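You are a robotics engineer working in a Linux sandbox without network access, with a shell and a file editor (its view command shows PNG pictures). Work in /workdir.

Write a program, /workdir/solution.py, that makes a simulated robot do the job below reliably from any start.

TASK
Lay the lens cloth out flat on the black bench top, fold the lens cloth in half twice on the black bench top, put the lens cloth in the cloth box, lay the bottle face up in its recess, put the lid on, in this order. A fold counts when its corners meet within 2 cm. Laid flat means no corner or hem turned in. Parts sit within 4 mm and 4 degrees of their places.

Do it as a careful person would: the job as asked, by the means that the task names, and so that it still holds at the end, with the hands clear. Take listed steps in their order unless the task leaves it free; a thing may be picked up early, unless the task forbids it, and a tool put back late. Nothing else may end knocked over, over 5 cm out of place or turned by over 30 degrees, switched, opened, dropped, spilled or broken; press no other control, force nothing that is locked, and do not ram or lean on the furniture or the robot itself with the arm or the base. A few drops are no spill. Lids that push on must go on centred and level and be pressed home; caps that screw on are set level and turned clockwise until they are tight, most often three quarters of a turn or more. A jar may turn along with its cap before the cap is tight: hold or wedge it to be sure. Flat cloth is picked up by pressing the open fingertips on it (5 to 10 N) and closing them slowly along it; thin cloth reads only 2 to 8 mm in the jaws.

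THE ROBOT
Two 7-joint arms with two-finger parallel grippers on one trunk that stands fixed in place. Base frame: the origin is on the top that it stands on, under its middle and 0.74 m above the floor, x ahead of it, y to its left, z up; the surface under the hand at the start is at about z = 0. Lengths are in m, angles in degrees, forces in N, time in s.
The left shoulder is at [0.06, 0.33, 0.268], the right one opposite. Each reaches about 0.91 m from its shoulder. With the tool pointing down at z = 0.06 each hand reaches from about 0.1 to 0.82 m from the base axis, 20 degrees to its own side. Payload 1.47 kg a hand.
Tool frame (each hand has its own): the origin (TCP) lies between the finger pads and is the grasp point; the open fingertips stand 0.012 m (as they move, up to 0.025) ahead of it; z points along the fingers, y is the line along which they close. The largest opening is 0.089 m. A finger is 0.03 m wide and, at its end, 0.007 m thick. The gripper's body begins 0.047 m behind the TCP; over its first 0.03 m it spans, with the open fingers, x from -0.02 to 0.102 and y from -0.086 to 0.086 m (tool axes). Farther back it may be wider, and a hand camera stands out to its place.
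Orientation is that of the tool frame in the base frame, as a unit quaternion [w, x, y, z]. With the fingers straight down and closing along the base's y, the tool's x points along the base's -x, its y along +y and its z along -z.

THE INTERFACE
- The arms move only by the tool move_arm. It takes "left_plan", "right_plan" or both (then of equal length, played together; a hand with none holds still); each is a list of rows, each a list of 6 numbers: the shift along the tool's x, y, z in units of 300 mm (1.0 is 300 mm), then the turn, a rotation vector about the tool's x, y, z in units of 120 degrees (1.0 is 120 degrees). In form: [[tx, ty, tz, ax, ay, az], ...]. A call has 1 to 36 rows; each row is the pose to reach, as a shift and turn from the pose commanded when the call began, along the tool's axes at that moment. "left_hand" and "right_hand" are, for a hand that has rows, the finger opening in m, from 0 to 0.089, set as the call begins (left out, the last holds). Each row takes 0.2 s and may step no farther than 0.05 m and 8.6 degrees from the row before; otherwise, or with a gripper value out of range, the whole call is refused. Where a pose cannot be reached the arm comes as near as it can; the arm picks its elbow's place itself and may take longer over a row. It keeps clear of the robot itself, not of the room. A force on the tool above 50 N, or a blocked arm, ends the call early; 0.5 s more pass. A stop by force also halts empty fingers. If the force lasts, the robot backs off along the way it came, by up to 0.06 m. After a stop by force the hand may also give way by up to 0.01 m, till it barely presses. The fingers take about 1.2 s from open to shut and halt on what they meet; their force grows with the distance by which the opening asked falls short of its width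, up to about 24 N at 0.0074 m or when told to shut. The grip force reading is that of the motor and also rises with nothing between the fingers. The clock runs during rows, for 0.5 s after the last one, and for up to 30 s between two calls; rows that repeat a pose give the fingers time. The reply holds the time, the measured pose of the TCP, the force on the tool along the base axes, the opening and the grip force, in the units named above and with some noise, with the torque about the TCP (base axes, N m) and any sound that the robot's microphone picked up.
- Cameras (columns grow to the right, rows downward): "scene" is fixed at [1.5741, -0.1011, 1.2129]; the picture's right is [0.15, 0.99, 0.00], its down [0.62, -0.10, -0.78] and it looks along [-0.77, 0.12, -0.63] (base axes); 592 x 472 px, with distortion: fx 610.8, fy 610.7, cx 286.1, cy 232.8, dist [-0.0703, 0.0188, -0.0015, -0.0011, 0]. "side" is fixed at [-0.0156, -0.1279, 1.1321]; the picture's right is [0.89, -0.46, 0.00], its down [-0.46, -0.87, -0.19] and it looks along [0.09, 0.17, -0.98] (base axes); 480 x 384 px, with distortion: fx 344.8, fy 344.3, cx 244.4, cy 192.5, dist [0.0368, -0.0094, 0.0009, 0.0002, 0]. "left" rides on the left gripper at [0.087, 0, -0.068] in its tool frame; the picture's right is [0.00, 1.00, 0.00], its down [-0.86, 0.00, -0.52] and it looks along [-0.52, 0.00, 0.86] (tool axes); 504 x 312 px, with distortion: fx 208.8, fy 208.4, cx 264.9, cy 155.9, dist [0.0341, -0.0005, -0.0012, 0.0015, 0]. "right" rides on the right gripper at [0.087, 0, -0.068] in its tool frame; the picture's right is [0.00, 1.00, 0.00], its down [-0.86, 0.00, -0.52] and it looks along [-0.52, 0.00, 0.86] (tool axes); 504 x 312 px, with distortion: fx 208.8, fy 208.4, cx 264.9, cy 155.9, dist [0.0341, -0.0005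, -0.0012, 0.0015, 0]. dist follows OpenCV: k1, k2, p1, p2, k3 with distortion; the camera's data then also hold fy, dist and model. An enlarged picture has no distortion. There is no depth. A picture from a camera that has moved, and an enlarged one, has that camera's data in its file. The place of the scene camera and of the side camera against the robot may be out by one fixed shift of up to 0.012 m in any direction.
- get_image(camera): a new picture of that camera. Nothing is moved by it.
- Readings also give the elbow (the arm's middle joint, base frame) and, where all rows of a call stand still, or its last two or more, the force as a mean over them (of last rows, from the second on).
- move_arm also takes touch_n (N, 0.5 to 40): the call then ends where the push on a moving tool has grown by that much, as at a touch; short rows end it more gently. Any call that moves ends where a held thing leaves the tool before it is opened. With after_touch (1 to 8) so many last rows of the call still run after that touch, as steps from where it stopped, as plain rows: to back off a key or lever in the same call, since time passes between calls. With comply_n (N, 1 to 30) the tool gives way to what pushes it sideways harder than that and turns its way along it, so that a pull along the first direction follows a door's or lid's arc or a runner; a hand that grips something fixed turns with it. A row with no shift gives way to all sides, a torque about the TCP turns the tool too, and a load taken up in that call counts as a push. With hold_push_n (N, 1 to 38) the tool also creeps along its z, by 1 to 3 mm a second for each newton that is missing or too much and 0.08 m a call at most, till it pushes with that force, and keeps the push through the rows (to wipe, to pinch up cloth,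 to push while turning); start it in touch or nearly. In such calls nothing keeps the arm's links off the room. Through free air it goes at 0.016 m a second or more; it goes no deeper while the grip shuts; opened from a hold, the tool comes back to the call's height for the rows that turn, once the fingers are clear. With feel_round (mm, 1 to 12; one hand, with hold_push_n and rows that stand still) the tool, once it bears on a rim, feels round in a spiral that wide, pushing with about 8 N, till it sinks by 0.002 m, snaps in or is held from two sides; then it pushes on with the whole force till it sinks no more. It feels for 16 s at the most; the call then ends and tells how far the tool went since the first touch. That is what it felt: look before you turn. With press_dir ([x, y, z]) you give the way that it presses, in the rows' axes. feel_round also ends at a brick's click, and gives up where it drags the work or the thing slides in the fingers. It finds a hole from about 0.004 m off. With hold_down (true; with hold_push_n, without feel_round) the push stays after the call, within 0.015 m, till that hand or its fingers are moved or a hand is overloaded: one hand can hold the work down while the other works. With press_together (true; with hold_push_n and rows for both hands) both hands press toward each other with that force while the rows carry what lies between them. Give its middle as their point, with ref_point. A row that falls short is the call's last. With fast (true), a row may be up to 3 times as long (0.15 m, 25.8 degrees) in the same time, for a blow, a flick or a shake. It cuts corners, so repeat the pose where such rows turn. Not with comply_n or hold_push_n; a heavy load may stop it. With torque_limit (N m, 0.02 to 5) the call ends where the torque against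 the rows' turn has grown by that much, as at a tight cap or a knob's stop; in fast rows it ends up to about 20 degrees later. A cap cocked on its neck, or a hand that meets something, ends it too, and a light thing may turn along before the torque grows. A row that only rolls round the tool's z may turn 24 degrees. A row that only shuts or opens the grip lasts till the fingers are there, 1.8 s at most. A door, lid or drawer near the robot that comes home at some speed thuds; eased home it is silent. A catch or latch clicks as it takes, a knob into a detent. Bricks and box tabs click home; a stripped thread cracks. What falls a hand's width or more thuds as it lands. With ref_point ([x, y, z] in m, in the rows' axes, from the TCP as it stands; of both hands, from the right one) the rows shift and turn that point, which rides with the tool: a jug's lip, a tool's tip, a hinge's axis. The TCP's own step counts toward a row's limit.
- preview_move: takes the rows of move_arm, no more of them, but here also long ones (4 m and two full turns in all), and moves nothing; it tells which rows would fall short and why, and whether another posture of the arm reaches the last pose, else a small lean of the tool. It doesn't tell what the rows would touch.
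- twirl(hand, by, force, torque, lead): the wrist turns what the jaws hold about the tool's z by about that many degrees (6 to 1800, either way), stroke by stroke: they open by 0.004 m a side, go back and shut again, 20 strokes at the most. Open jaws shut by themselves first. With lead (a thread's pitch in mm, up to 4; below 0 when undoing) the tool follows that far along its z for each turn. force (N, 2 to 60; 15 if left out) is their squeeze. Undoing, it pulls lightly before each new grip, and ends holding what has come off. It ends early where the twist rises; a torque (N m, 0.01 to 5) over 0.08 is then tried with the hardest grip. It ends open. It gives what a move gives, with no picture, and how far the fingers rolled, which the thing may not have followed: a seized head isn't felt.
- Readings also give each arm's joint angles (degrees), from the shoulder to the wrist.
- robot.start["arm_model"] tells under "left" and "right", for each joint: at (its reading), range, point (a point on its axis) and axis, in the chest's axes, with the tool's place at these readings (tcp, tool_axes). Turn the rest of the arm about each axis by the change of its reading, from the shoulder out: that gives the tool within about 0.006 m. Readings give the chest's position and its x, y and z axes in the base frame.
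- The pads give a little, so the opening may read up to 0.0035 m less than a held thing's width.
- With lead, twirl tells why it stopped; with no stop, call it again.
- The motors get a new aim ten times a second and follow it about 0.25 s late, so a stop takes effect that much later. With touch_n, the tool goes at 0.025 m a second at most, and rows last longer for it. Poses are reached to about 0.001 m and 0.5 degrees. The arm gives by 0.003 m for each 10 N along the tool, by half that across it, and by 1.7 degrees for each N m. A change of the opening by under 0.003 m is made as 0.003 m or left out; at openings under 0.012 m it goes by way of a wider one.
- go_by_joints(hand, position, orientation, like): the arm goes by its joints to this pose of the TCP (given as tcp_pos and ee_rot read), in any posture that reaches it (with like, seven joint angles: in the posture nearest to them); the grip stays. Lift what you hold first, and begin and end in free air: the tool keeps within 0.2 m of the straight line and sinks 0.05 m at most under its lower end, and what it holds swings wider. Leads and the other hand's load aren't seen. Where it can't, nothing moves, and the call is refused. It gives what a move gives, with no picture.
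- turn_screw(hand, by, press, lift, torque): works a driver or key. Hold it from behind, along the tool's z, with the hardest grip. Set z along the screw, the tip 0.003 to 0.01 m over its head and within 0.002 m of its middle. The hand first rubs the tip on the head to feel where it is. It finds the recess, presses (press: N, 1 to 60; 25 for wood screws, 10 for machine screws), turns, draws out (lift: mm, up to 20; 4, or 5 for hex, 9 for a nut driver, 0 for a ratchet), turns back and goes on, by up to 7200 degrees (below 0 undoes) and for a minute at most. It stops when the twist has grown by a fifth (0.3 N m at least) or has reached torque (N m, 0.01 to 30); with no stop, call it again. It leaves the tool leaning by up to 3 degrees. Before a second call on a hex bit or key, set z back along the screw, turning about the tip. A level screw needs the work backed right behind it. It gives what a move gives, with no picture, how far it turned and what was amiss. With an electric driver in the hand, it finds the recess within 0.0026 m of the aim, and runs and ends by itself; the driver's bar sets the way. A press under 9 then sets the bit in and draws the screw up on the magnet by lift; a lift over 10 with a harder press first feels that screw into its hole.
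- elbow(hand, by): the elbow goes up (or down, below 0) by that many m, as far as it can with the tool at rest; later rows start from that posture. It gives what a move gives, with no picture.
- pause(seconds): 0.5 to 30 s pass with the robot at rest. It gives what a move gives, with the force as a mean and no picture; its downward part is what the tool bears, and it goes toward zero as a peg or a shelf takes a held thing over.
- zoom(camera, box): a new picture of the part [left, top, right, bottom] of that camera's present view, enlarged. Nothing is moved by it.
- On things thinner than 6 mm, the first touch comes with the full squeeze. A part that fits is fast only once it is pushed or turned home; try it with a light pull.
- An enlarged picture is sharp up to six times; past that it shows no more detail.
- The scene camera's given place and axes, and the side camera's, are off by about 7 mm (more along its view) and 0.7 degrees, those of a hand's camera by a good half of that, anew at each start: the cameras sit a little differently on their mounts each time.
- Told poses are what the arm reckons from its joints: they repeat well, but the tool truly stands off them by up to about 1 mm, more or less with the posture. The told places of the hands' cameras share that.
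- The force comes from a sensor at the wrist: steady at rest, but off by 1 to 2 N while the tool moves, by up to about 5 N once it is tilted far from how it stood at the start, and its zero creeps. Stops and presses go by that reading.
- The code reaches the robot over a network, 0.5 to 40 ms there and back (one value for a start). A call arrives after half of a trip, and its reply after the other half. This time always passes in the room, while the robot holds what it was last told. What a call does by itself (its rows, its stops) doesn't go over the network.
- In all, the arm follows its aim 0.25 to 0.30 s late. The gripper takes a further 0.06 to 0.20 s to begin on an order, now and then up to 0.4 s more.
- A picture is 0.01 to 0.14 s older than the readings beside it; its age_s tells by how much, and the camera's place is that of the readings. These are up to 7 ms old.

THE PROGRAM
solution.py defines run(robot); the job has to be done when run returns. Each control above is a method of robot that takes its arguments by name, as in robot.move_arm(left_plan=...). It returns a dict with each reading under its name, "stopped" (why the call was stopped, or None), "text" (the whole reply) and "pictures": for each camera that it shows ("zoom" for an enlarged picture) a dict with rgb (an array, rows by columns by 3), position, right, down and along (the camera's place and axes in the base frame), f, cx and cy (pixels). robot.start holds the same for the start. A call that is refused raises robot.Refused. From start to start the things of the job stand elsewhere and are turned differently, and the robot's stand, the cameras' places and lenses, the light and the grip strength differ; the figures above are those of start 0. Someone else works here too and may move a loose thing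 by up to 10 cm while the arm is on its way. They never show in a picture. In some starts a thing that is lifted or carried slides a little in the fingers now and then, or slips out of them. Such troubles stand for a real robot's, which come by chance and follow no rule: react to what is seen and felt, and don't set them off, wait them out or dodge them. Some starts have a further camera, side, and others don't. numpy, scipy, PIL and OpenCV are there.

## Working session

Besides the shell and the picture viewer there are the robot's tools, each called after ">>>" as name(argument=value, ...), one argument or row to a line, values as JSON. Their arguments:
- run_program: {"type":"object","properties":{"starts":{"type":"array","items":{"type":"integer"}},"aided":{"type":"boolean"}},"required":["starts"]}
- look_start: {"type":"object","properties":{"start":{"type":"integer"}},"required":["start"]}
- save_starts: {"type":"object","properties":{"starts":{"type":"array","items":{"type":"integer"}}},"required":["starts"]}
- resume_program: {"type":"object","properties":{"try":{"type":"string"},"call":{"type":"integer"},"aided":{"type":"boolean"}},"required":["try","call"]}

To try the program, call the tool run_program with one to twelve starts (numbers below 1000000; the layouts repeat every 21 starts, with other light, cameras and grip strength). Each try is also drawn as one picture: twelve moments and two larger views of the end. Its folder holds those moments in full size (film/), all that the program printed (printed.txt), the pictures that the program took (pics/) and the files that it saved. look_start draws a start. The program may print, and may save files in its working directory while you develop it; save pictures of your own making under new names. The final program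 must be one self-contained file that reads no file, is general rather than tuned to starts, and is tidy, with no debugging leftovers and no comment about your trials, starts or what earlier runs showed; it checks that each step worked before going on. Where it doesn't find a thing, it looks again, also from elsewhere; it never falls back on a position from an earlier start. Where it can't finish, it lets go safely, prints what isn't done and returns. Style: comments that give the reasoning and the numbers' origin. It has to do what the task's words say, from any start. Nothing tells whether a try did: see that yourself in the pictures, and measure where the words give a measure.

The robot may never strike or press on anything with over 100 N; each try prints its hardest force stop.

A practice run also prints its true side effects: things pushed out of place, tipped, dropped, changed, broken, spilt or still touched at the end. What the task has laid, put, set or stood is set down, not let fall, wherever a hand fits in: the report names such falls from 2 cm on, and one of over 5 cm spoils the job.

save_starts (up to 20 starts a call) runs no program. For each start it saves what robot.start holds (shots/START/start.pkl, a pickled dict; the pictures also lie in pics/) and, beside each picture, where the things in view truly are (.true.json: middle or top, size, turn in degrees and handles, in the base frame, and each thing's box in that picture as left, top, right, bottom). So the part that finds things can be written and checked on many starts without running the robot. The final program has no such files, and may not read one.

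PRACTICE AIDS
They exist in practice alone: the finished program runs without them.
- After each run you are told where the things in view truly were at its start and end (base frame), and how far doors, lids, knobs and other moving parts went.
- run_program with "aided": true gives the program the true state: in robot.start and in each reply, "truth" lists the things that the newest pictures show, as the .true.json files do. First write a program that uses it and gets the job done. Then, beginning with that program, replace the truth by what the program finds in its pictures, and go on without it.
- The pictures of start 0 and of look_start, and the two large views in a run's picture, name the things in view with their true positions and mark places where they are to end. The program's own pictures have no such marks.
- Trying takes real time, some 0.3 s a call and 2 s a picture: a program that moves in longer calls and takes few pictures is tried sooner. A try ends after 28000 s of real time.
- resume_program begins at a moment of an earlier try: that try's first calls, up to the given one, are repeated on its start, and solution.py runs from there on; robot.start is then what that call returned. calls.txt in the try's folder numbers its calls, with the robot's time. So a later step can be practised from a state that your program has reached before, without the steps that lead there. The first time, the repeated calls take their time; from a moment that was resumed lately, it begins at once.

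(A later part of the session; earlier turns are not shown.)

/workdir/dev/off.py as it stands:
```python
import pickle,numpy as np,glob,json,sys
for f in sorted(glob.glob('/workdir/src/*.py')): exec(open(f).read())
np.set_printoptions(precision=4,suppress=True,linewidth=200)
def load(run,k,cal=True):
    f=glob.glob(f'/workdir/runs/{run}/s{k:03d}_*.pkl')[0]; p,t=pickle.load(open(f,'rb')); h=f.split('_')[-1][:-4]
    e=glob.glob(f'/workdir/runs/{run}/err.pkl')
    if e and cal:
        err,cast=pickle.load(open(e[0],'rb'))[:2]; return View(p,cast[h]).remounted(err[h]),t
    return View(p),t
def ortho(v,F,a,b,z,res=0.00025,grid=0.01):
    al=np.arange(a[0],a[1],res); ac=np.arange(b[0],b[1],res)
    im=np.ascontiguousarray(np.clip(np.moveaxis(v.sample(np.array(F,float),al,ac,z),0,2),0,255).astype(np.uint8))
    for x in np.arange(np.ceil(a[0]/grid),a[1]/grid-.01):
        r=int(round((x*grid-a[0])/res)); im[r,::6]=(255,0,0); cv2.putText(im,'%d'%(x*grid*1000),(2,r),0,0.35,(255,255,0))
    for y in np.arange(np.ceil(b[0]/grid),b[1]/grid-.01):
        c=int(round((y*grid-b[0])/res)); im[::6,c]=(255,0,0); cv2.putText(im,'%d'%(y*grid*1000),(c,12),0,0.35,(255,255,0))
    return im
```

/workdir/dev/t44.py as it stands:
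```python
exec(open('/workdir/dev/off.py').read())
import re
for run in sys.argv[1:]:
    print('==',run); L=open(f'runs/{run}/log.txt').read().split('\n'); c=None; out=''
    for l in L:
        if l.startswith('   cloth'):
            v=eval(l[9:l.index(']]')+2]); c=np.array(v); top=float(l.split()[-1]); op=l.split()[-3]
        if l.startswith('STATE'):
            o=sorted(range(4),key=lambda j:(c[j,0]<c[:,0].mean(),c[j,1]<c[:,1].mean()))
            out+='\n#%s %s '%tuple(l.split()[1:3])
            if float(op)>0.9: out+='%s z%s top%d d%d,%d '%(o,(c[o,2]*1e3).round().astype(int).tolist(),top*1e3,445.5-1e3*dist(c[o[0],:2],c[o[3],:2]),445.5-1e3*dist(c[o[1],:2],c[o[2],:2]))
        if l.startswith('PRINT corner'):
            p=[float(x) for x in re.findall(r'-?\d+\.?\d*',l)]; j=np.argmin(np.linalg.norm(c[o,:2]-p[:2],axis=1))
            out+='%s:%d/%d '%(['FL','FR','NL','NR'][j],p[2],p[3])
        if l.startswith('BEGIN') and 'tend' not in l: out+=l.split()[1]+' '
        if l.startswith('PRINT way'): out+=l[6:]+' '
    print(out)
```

View /tmp/a.png

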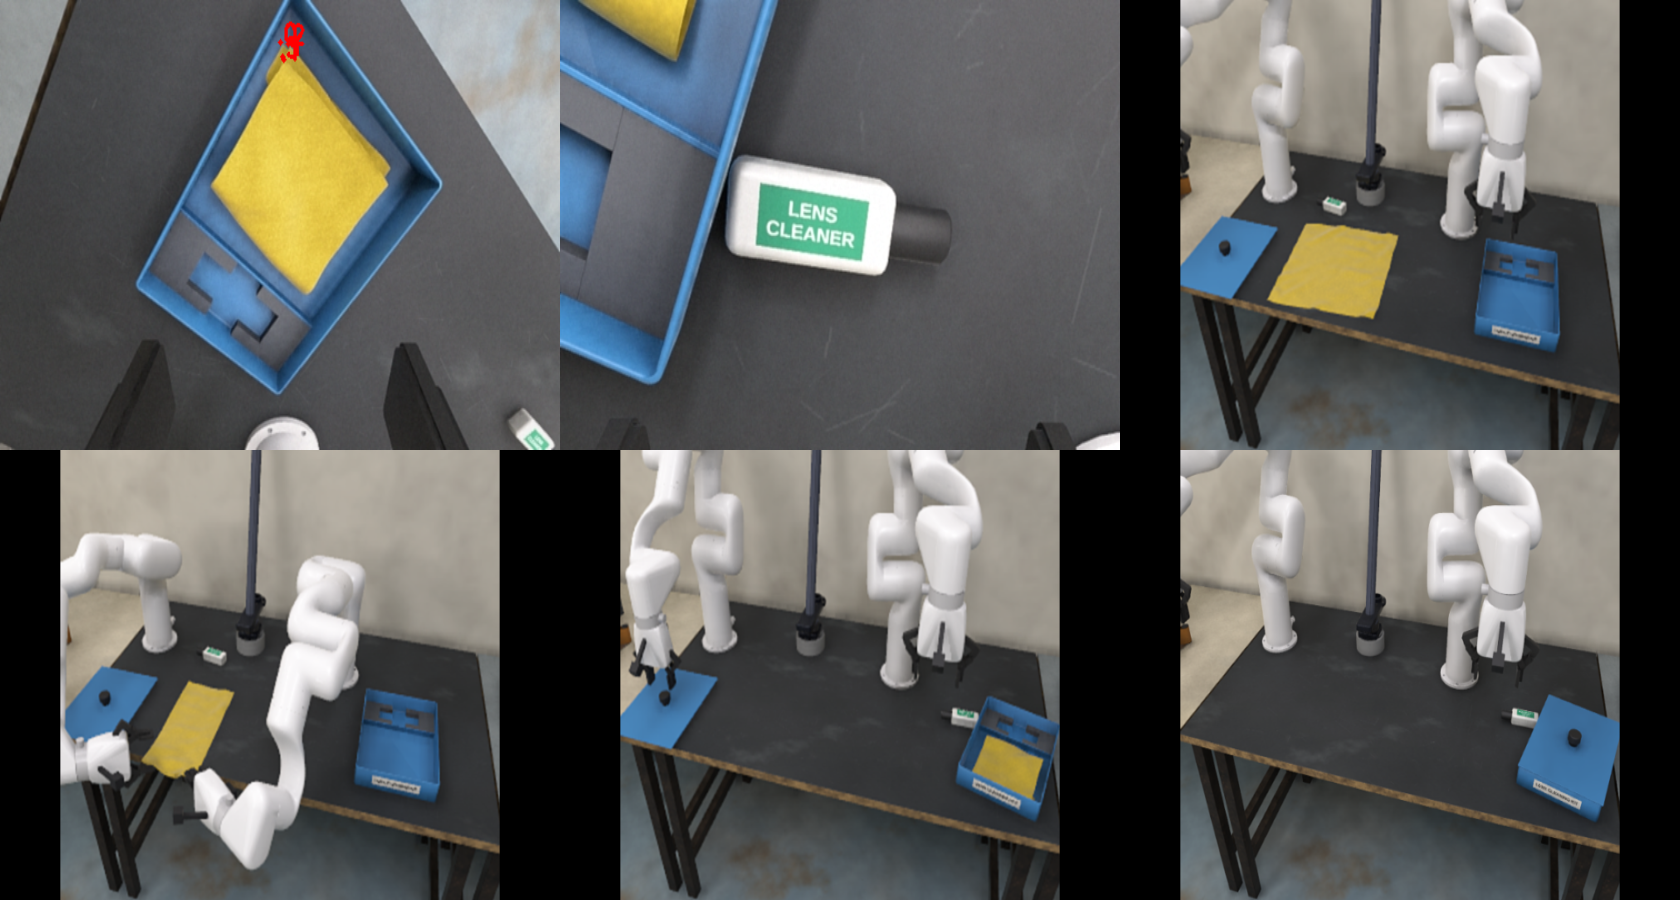

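```bash
cd /workdir && python3 dev/t45.py 063 062 | cut -c1-230; cat dev/t11.py dev/t37.py dev/fake.py
```

```text
start54 U: l2(26,22s) l-(81,17s) r0(19,42s) S1: l3(17,27s) r0(16,47s) 
     [3, 0, 2, 1] z[3, 1, 1, 1] short1,3[7,12] FOLD
start55 U: l2(20,22s) r-(56,23s) l2(18,20s) l-(84,20s) r1(27,55s) S1: l3(15,22s) r0(7,40s) 
     [3, 0, 2, 1] z[1, 1, 1, 11] short1,3[13,17] S1: l3(17,36s) r0(17,21s) 
     [3, 0, 2, 1] z[1, 1, 1, 10] short1,3[9,17] 
start56 U: l2(11,10s) l2(17,16s) r1(11,19s) l-(48,15s) l-(62,21s) r0(16,63s) U: l2(15,21s) l-(82,19s) r0(16,45s) S1: l3(16,25s) r0(10,50s) S1: l0(17,28s) r1(3,46s) S1: l0(17,27s) S1: l0(17,26s) r1(3,47s) 
     [0, 1, 3, 2] z[13, 26, 1, 10] short1,3[25,15] S1: l0(17,44s) r1(12,21s) 
     [0, 1, 3, 2] z[14, 15, 1, 9] short1,3[35,6] 
start57 U: r2(41,25s) l0(18,53s) r-(77,25s) U: r0(22,18s) l2(19,23s) r0(16,22s) l2(19,57s) r-(82,20s) S1: l3(19,27s) r0(14,43s) 
     [3, 0, 2, 1] z[6, 17, 1, 1] short1,3[10,11] FOLD
start58 U: l-(66,18s) r0(42,15s) l2(18,23s) l-(68,22s) r0(18,58s) S-1: l0(16,35s) r3(17,17s) S1: l1(17,44s) r2(17,26s) 
     [1, 2, 0, 3] z[2, 1, 1, 12] short1,3[7,22] FOLD
start59 U: l0(31,18s) l-(75,17s) r2(20,45s) S1: l-(95,26s) r3(17,15s) S-1: l2(17,39s) r3(18,24s) 
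     [1, 0, 2, 3] z[1, 14, 9, 1] short1,3[25,16] 
start60 U: r2(22,23s) l0(19,9s) l0(24,48s) r-(81,18s) S1: l0(14,45s) r3(15,26s) 
     [0, 3, 1, 2] z[1, 9, 7, 1] short1,3[5,17] FOLD
start61 U: l0(17,19s) r2(7,17s) l0(20,18s) l-(78,24s) r2(19,55s) S1: l1(15,26s) r2(20,46s) 
     [1, 2, 0, 3] z[1, 14, 1, 1] short1,3[21,6] FOLD
start62 U: r-(74,20s) r-(79,18s) S-1: l1(17,23s) r0(15,48s) U: r2(15,25s) l0(18,57s) r-(76,25s) S-1: l1(18,27s) r0(16,47s) S1: l1(19,48s) r2(16,24s) 
     [1, 2, 0, 3] z[10, 10, 1, 4] short1,3[15,4] FOLD
start63 U: l0(31,17s) l-(84,16s) r2(18,41s) S1: l1(17,25s) r2(17,43s) 
     [1, 2, 0, 3] z[4, 6, 1, 1] short1,3[8,7] FOLD
start64 U: l0(32,25s) r2(21,23s) l-(51,21s) l-(45,18s) r2(25,42s) S1: l1(17,23s) 
     [1, 2, 0, 3] z[1, 9, 5, 3] short1,3[17,4] FOLD
start65 U: l0(36,22s) r2(18,51s) S1: l1(15,19s) r2(17,34s) S-1: l0(24,31s) r3(24,18s) S-1: l0(38,19s) r3(24,33s) S1: l2(16,25s) r3(24,47s) S1: l2(15,37s) r3(20,17s) 
     [2, 3, 1, 0] z[1, 9, 1, 1] short1,3[8,5] FOLD
start66 U: r2(33,25s) l0(19,58s) r-(78,24s) S1: l0(17,46s) r3(15,23s) S-1: l0(28,21s) r1(22,37s) S1: l0(22,44s) r3(14,27s) 
     [0, 3, 1, 2] z[2, 1, 6, 1] short1,3[11,11] FOLD
start67 U: l2(41,17s) r0(36,16s) l2(19,18s) l-(69,23s) r0(19,60s) S1: l3(15,20s) r0(19,45s) U: l0(24,20s) l-(55,17s) r2(20,49s) S1: l3(15,25s) r2(21,42s) 
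     [3, 2, 0, 1] z[14, 2, 8, 16] short1,3[22,11] FOLD
start68 U: l2(23,18s) l-(79,19s) r0(21,52s) S1: l2(16,22s) r-(57,39s) 
     [2, 1, 3, 0] z[1, 21, 7, 1] short1,3[16,1] S1: l1(8,28s) r0(17,53s) 
     [1, 0, 2, 3] z[1, 14, 9, 3] short1,3[26,2] 
start69 U: l0(28,23s) l-(81,22s) r2(19,53s) S1: l1(14,23s) r2(16,36s) 
     [1, 2, 0, 3] z[1, 1, 5, 1] short1,3[8,5] FOLD
start70 U: r2(13,23s) l0(21,50s) r-(72,17s) S1: l0(24,49s) r1(14,24s) 
     [0, 1, 3, 2] z[1, 1, 1, 1] short1,3[14,1] FOLD
start71 U: l0(36,21s) l-(75,18s) r2(17,47s) S1: l1(16,29s) r2(18,46s) 
     [1, 2, 0, 3] z[1, 1, 1, 1] short1,3[7,37] S1: l1(17,37s) r2(16,22s) 
     [1, 2, 0, 3] z[1, 1, 1, 1] short1,3[10,22] 
start72 U: l0(28,18s) l-(85,16s) r2(21,49s) S1: l3(15,27s) r2(18,47s) 
     [3, 2, 0, 1] z[1, 1, 10, 1] short1,3[0,10] FOLD
start73 U: r2(24,15s) l0(18,45s) r-(64,18s) U: r0(14,18s) l2(11,53s) r-(71,17s) U: r2(16,27s) l0(19,46s) r-(58,21s) S1: l3(17,21s) r2(16,42s) 
     [3, 2, 0, 1] z[3, 1, 2, 1] short1,3[4,11] FOLD
start74 U: l0(35,15s) r2(20,23s) l-(46,24s) l-(91,20s) r2(19,55s) S1: l3(14,22s) r2(19,47s) 
     [3, 2, 0, 1] z[8, 1, 1, 18] short1,3[4,22] S1: l3(8,25s) r2(19,41s) 
     [3, 2, 0, 1] z[3, 1, 1, 18] short1,3[30,29] 
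start75 U: l2(25,20s) r0(20,48s) S1: l1(16,21s) r0(20,45s) S-1: r0(19,22s) U: l-(61,14s) r2(21,42s) S1: l3(14,28s) r2(20,53s) 
     [3, 2, 0, 1] z[2, 9, 12, 1] short1,3[21,9] FOLD
start76 U: l2(13,22s) l-(77,20s) r0(17,54s) S-1: l0(16,52s) r3(16,28s) 
     [1, 2, 0, 3] z[11, 20, 1, 5] short1,3[27,15] FOLD
start77 U: l0(31,18s) r2(18,19s) l-(66,18s) l-(53,15s) r-(77,43s) S-1: l-(118,9s) l-(79,21s) r-(76,63s) S1: l0(17,37s) r3(14,20s) U: U: U: U: U: U: U: U: U: U: U: U: U: U: U: U: U: U: U: U: U: U: U: U: U: U: U: U: U: U: U: U: U: U
exec(open('/workdir/dev/fake.py').read())
class O:
    def __init__(s,v):
        r=corners_of(np.array([XE,LANE,0]),0.16,0.16); s.points=np.vstack([np.linspace(r[i-1],r[i],100) for i in range(4)])
Outline=O; Job=Folder; Fake.n=0
print=lambda *a:None
import builtins
for yb,XE in product((-0.17,-0.07,0.03,0.08,0.13,0.18),(0.42,0.44)):
    J=job(yb); J.place[0]=0.3475; J.eyes.snap=lambda *a:None; LANE=J.lane; J.arms.rehearsing=True
    J.things[LID]=np.array([0.385,min(J.place[1]-0.345,J.lane-0.287),0])
    J.porter.locate=lambda t,h: Sight(J.things[t],0,0)
    for n,f in (('first_fold',np.r_[J.place,0]),('second_fold',np.array([0.345,LANE,0])),('stow',np.array([0.415,LANE,0]))):
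        try: J.park(); getattr(J,n)(f)
        except Trouble as t: builtins.print(yb,XE,n,where(t))
    if XE==0.42:
      for th,mid in ((BOTTLE,J.place),(LID,J.place-[0,0.02])):
        J.things[th]=f=np.r_[mid,th.seat[1]]; goal=np.array([0.305+th.seat[0],yb+0.35,th.seat[1]]); J.park()
        builtins.print(yb,th.name,J.porter.carry('left',th,Sight(f,0,None),[goal])); del J.things[th]
exec(open('/workdir/dev/fake.py').read())
import builtins,time
print=lambda *a:None
for yb in (-0.17,-0.07,0.03,0.18):
    J=Folder(Fake(verbose=False)); J.park(); A=J.arms; J.things[BOX]=np.array([0.305,yb+0.35,0]); J.place=np.array([0.3475,min(0.0,yb+0.245-0.1975)])
    J.things[LID]=np.array([0.385,min(J.place[1]-0.345,J.lane-0.287),0]); A.rehearsing=True
    def tr(f,*a):
        b=A.now
        try: f(*a); r='ok'
        except Trouble as e: r=where(e)
        q=A.at('right'); A.now=b; return r,q
    C=corners_of(np.r_[J.place,0],CLOTH,CLOTH); builtins.print('==',yb)
    for nm,c in zip(('FL','NL','NR','FR'),C):
        inw=bearing(J.place-c); yaw=J._closing_yaw('right',c,inw)
        r,q=tr(lambda: J.eyes.look('right',c,0.21,0.08,yaw,yaw+180)); eye=q[:3]+rotation(q).apply(CAMERA)
        builtins.print(nm,r[:40],((c-eye[:2])/eye[2]).round(2),eye[2].round(2),[(h[0],tr(J.knead,h,c,inw)[0][:14],tr(J.tease,h,Tip(c+0.015*towards(inw),inw,90),0.014)[0][:14]) for h in HANDS])
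    tips=[Tip(c,bearing(J.place-c),90) for c in C]
    builtins.print([(w,int(wrap(bearing(c['left'].xy-c['right'].xy)-90)),tr(J.spread,c,w)[0]) for c,(w,_) in J.hems(tips,np.zeros(4),True)])
exec(open('/workdir/dev/off.py').read())
class Fake:
    class Refused(Exception): pass
    def __init__(s,start=5,verbose=True):
        s.start=pickle.load(open(f'/workdir/shots/{start}/start.pkl','rb')); s.v=verbose
        ch=np.array(s.start['chest position']); s.arm={h:Arm(h,s.start['arm_model'][h],ch) for h in HANDS}
        s.j={h:np.array(s.start[h+'_joint angles'],float) for h in HANDS}; s.w={h:0.089 for h in HANDS}
    def reply(s):
        r=dict(stopped=None,text='')
        for h in HANDS:
            p,R=s.arm[h].forward(s.j[h])[:2]; x,y,z,w=Rot.from_matrix(R).as_quat()
            r.update({h+'_tcp_pos':p,h+'_ee_rot':[w,x,y,z],h+'_joint angles':s.j[h],h+'_gripper_width':max(s.w[h],0.002),h+'_grip_force':20*(s.w[h]<0.003),h+'_mean force':[0,0,0],h+'_force':[0,0,0]})
        return r
    def get_image(s,camera): return s.start
    def go_by_joints(s,hand,like,**k): s.j[hand]=np.array(like); return s.reply()
    def elbow(s,hand,by):
        arm=s.arm[hand]; j=s.j[hand]; p,R=arm.forward(j)[:2]; q=pose_of(p,Rot.from_matrix(R))
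        for _ in range(60):
            tcp,rot,pts,ax=arm.forward(j); n=np.linalg.svd(np.vstack([np.cross(ax,tcp-pts).T,ax.T]))[2][-1]
            c=[arm.follow(j+d*n,q) for d in (-3,3)]; z=[arm.forward(x)[2][3][2] for x in c]
            if max(z)<=pts[3][2]: break
            j=c[int(np.argmax(z))]
        s.j[hand]=j; return s.reply()
    def move_arm(s,**k):
        for h in HANDS:
            if h+'_plan' in k:
                p,R=s.arm[h].forward(s.j[h])[:2]; R=Rot.from_matrix(R)
                for row in k[h+'_plan']:
                    q=pose_of(p+R.apply(np.array(row[:3])*0.3),R*Rot.from_rotvec(np.array(row[3:])*120,degrees=True)); s.j[h]=s.arm[h].follow(s.j[h],q)
                s.w[h]=k.get(h+'_hand',s.w[h])
                if s.v and len(k[h+'_plan'])>3: print('  ',h,q.round(2),s.j[h].round().astype(int),'room %.3f'%s.arm[h].room(s.j[h]))
        return s.reply()
def job(yb,verbose=False):
    J=Job(Fake(verbose=verbose)); J.park(); J.things.update({BOX:np.array([0.305,yb+0.35,0])})
    J.place=np.array([0.3425,min(0.0,yb+0.35-0.3025)])
    def take(hand,tip,bites=None):
        A=J.arms; yaw=J._closing_yaw(hand,tip.xy,tip.inward); A.hop(hand,A.view_pose(hand,tip.xy,0.21,[yaw]))
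        xy=tip.xy+0.016*towards(tip.inward); J.pinch({hand:(xy,yaw)},0.04); print('   take',hand,A.at(hand).round(2)); return tip
    J.take=take
    return J

def layout(s):
    T={}
    for f in glob.glob(f'/workdir/shots/{s}/pics/*.true.json'):
        for t in json.load(open(f))['things']:
            if 'centre' in t: T[t['name']]=t
    l=T['box lid']; b=T['cleaner bottle']
    return T['cloth box']['centre'][1]-0.35,np.r_[l['centre'][:2],l['yaw']+90],np.r_[b['centre'][:2],b['yaw']]
def where(t):
    import traceback; return str(t)+' '+str([(f.name,f.lineno) for f in traceback.extract_tb(t.__traceback__)][1:4])
def why(A,h,j):
    arm=A.arm[h]; b=arm.balls(j)
    d=dict(wall=(b[:,0]-WALL_X-b[:,3]),pole=np.hypot(b[:,0],b[:,1])-POLE_RADIUS-b[:,3])
    o={k:(round(v.min(),3),int(v.argmin())) for k,v in d.items()}; o['col']=round(gap_between(b[:4],b[-7:]),3); o['cam']=round(b[-1,2]-b[-1,3],3); o['all']=round(A.room(h,j),3); o['gap']=round(A.gap({h:j}),3)
    return {k:(tuple(map(float,v)) if isinstance(v,tuple) else float(v)) for k,v in o.items()}
```

```bash
cd /workdir && python3 dev/t44.py 063_start66 063_start67 063_start68 063_start69 063_start70 063_start72 063_start73 063_start75 063_start76 | grep -E "==|FL:" | cut -c1-200 | head -70
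```

```text
== 063_start66
#283 0.97 [0, 3, 1, 2] z[2, 1, 1, 6] top12 d3,23 NR:6/5 FR:7/0 FL:0/0 NL:12/2 first_fold 
#677 0.96 [3, 2, 0, 1] z[1, 13, 11, 1] top16 d29,14 NR:18/3 FR:3/7 FL:13/1 tease 
#693 0.96 [3, 2, 0, 1] z[1, 13, 11, 1] top16 d20,14 NR:18/3 FR:3/7 FL:5/0 NL:8/10 knead 
#713 0.97 [3, 2, 0, 1] z[1, 13, 3, 1] top17 d21,23 NR:16/4 FR:4/7 FL:6/0 NL:15/7 way 1 0 spread 
#800 0.97 [3, 2, 0, 1] z[1, 5, 10, 1] top13 d27,12 NL:8/9 NR:16/5 FR:2/1 FL:14/0 tease 
#818 0.98 [3, 2, 0, 1] z[1, 5, 10, 1] top13 d19,12 NL:8/9 NR:16/5 FR:2/0 FL:6/0 way 1 1 spread 
#876 1.0 [0, 3, 1, 2] z[1, 1, 1, 6] top11 d2,29 FL:2/0 NL:15/3 NR:5/6 FR:14/3 tease 
#895 1.0 [0, 3, 1, 2] z[1, 1, 1, 6] top11 d2,22 FL:2/0 NL:15/3 NR:5/5 FR:7/0 way 1 0 spread 
== 063_start67
#358 0.96 [3, 2, 0, 1] z[16, 8, 14, 2] top17 d34,5 FL:6/11 knead 
#371 0.96 [3, 2, 0, 1] z[5, 7, 15, 1] top15 d29,5 FL:2/2 NL:9/10 knead 
#397 0.95 [3, 2, 0, 1] z[6, 7, 5, 1] top16 d31,3 FL:2/2 NL:6/2 NR:13/0 tease 
#413 0.96 [3, 2, 0, 1] z[6, 7, 5, 1] top14 d26,3 FL:2/2 NL:6/2 NR:9/0 tease 
#428 0.96 [3, 2, 0, 1] z[6, 7, 5, 1] top14 d25,3 FL:2/2 NL:6/2 NR:8/0 FR:3/3 first_fold 
#696 0.94 [3, 0, 2, 1] z[1, 6, 1, 16] top17 d58,7 FL:16/0 tease 
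#708 0.95 [3, 0, 2, 1] z[1, 6, 1, 20] top20 d58,8 FL:16/0 tease 
#731 0.95 [3, 0, 2, 1] z[1, 10, 1, 18] top18 d46,5 FL:13/9 tease 
#742 0.96 [3, 0, 2, 1] z[1, 10, 1, 20] top20 d34,5 FL:6/0 NL:6/0 NR:19/15 knead 
#761 0.95 [3, 0, 2, 1] z[1, 10, 1, 15] top16 d40,6 FL:6/0 NL:5/0 NR:29/12 knead 
#781 0.95 [3, 0, 2, 1] z[1, 10, 1, 9] top16 d34,6 FL:6/0 NL:4/0 NR:28/7 knead 
#814 0.98 [3, 0, 2, 1] z[1, 7, 1, 1] top11 d22,4 FL:7/0 NL:5/0 NR:16/2 FR:1/1 way 1 0 spread 
#868 0.97 [3, 0, 2, 1] z[1, 4, 1, 1] top14 d44,4 FL:16/9 tease 
#879 0.97 [3, 0, 2, 1] z[1, 4, 1, 1] top13 d42,4 FL:15/5 tease 
#902 0.99 [3, 0, 2, 1] z[1, 4, 1, 1] top12 d30,4 FL:11/7 tease 
#913 0.98 [3, 0, 2, 1] z[1, 4, 1, 1] top11 d20,4 FL:7/0 NL:5/0 NR:14/1 tease 
#929 0.98 [3, 0, 2, 1] z[1, 4, 1, 1] top10 d13,4 FL:7/0 NL:5/0 NR:7/0 FR:4/1 first_fold 
== 063_start68
#234 1.0 [2, 1, 3, 0] z[7, 21, 1, 1] top21 d0,18 FL:1/1 NL:6/2 NR:1/0 FR:13/9 tease 
#254 1.0 [2, 1, 3, 0] z[8, 14, 1, 1] top14 d0,23 FL:2/2 NL:5/0 NR:2/0 FR:14/7 tease 
#272 1.0 [2, 1, 3, 0] z[8, 14, 1, 1] top14 d0,24 FL:1/1 NL:5/1 NR:2/0 FR:14/3 tease 
#290 1.0 [2, 1, 3, 0] z[8, 14, 1, 1] top14 d0,20 FL:2/2 NL:5/1 NR:2/0 FR:13/16 way 1 -1 spread 
#347 1.0 [1, 0, 2, 3] z[14, 1, 9, 3] top14 d29,2 NR:5/0 FR:4/0 FL:13/9 tease 
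#373 1.0 [1, 0, 2, 3] z[14, 1, 9, 3] top14 d27,2 NR:4/0 FR:4/0 FL:12/8 tease 
#388 1.0 [1, 0, 2, 3] z[13, 1, 9, 4] top13 d26,2 NR:4/1 FR:4/0 FL:13/8 tease 
#403 0.99 [1, 0, 2, 3] z[13, 1, 9, 4] top13 d26,2 NR:4/0 FR:4/0 FL:12/8 NL:5/7 way 1 0 spread 
#458 0.98 [1, 0, 2, 3] z[15, 1, 8, 3] top15 d33,4 FL:13/10 knead 
#482 0.99 [1, 0, 2, 3] z[11, 1, 8, 3] top11 d11,2 FL:5/5 NL:5/5 NR:4/0 FR:4/0 first_fold 
== 063_start69
#194 0.99 [1, 2, 0, 3] z[1, 5, 1, 1] top8 d14,0 FL:7/4 NL:2/0 NR:3/0 FR:3/3 first_fold 
== 063_start70
#156 0.99 [0, 1, 3, 2] z[1, 1, 1, 1] top8 d0,16 NR:4/2 FR:7/3 FL:2/0 NL:4/1 first_fold 
== 063_start72
#150 1.0 [3, 2, 0, 1] z[1, 10, 1, 1] top13 d10,6 FL:8/2 NL:4/0 NR:4/0 FR:6/10 knead 
#179 1.0 [3, 2, 0, 1] z[1, 4, 1, 1] top13 d11,3 FL:9/3 NL:4/0 NR:3/0 FR:3/4 first_fold 
#595 0.98 [2, 3, 1, 0] z[9, 20, 21, 1] top21 d6,43 FL:2/7 NL:24/12 knead 
#610 0.97 [2, 3, 1, 0] z[9, 20, 21, 1] top21 d5,50 FL:4/8 NL:26/18 knead 
#625 0.97 [2, 3, 1, 0] z[9, 21, 21, 1] top21 d6,46 FL:3/8 NL:27/13 NR:3/0 FR:17/20 knead 
#663 0.98 [2, 3, 1, 0] z[9, 12, 21, 1] top21 d6,38 FL:3/8 NL:25/15 NR:2/0 FR:11/13 knead 
#692 1.0 [2, 3, 1, 0] z[9, 13, 21, 1] top21 d6,34 NR:3/0 FR:8/13 FL:2/7 NL:26/15 way 1 1 spread 
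== 063_start73
#294 0.99 [3, 2, 0, 1] z[1, 2, 3, 1] top12 d16,4 FL:8/7 NL:7/2 NR:7/0 FR:3/0 first_fold 
#548 0.99 [1, 0, 2, 3] z[1, 2, 11, 1] top14 d24,2 NL:8/9 NR:21/3 FR:2/0 FL:2/1 way 1 0 spread 
#605 0.99 [1, 0, 2, 3] z[1, 1, 9, 1] top13 d28,6 FL:6/1 NL:8/8 NR:21/6 knead 
#634 0.99 [1, 0, 2, 3] z[1, 1, 9, 11] top12 d19,4 FL:7/1 NL:7/8 NR:13/9 FR:4/0 way 1 1 spread 
#702 0.99 [2, 1, 3, 0] z[12, 1, 1, 2] top16 d11,27 FL:8/10 knead 
#742 0.99 [2, 1, 3, 0] z[1, 1, 1, 1] top11 d15,8 NL:9/1 NR:6/1 FR:4/0 FL:10/3 tease 
#759 0.99 [2, 1, 3, 0] z[1, 1, 1, 1] top11 d6,8 NL:9/1 NR:6/1 FR:3/0 FL:5/4 first_fold 
== 063_start75
#362 0.97 [3, 2, 0, 1] z[1, 12, 2, 9] top14 d31,7 FL:9/2 NL:7/0 NR:10/0 tease 
#377 0.97 [3, 2, 0, 1] z[1, 12, 2, 6] top14 d24,7 FL:9/1 NL:6/0 NR:4/0 FR:5/8 first_fold 
#808 1.0 [1, 0, 2, 3] z[6, 7, 11, 1] top11 d15,3 NR:9/0 FR:4/3 FL:2/1 NL:6/7 first_fold 
== 063_start76
#148 1.0 [1, 2, 0, 3] z[20, 1, 11, 5] top20 d43,4 FL:19/11 knead 
#174 1.0 [1, 2, 0, 3] z[10, 1, 10, 6] top10 d11,4 NR:6/4 FR:2/0 FL:6/5 NL:10/9 first_fold 
```

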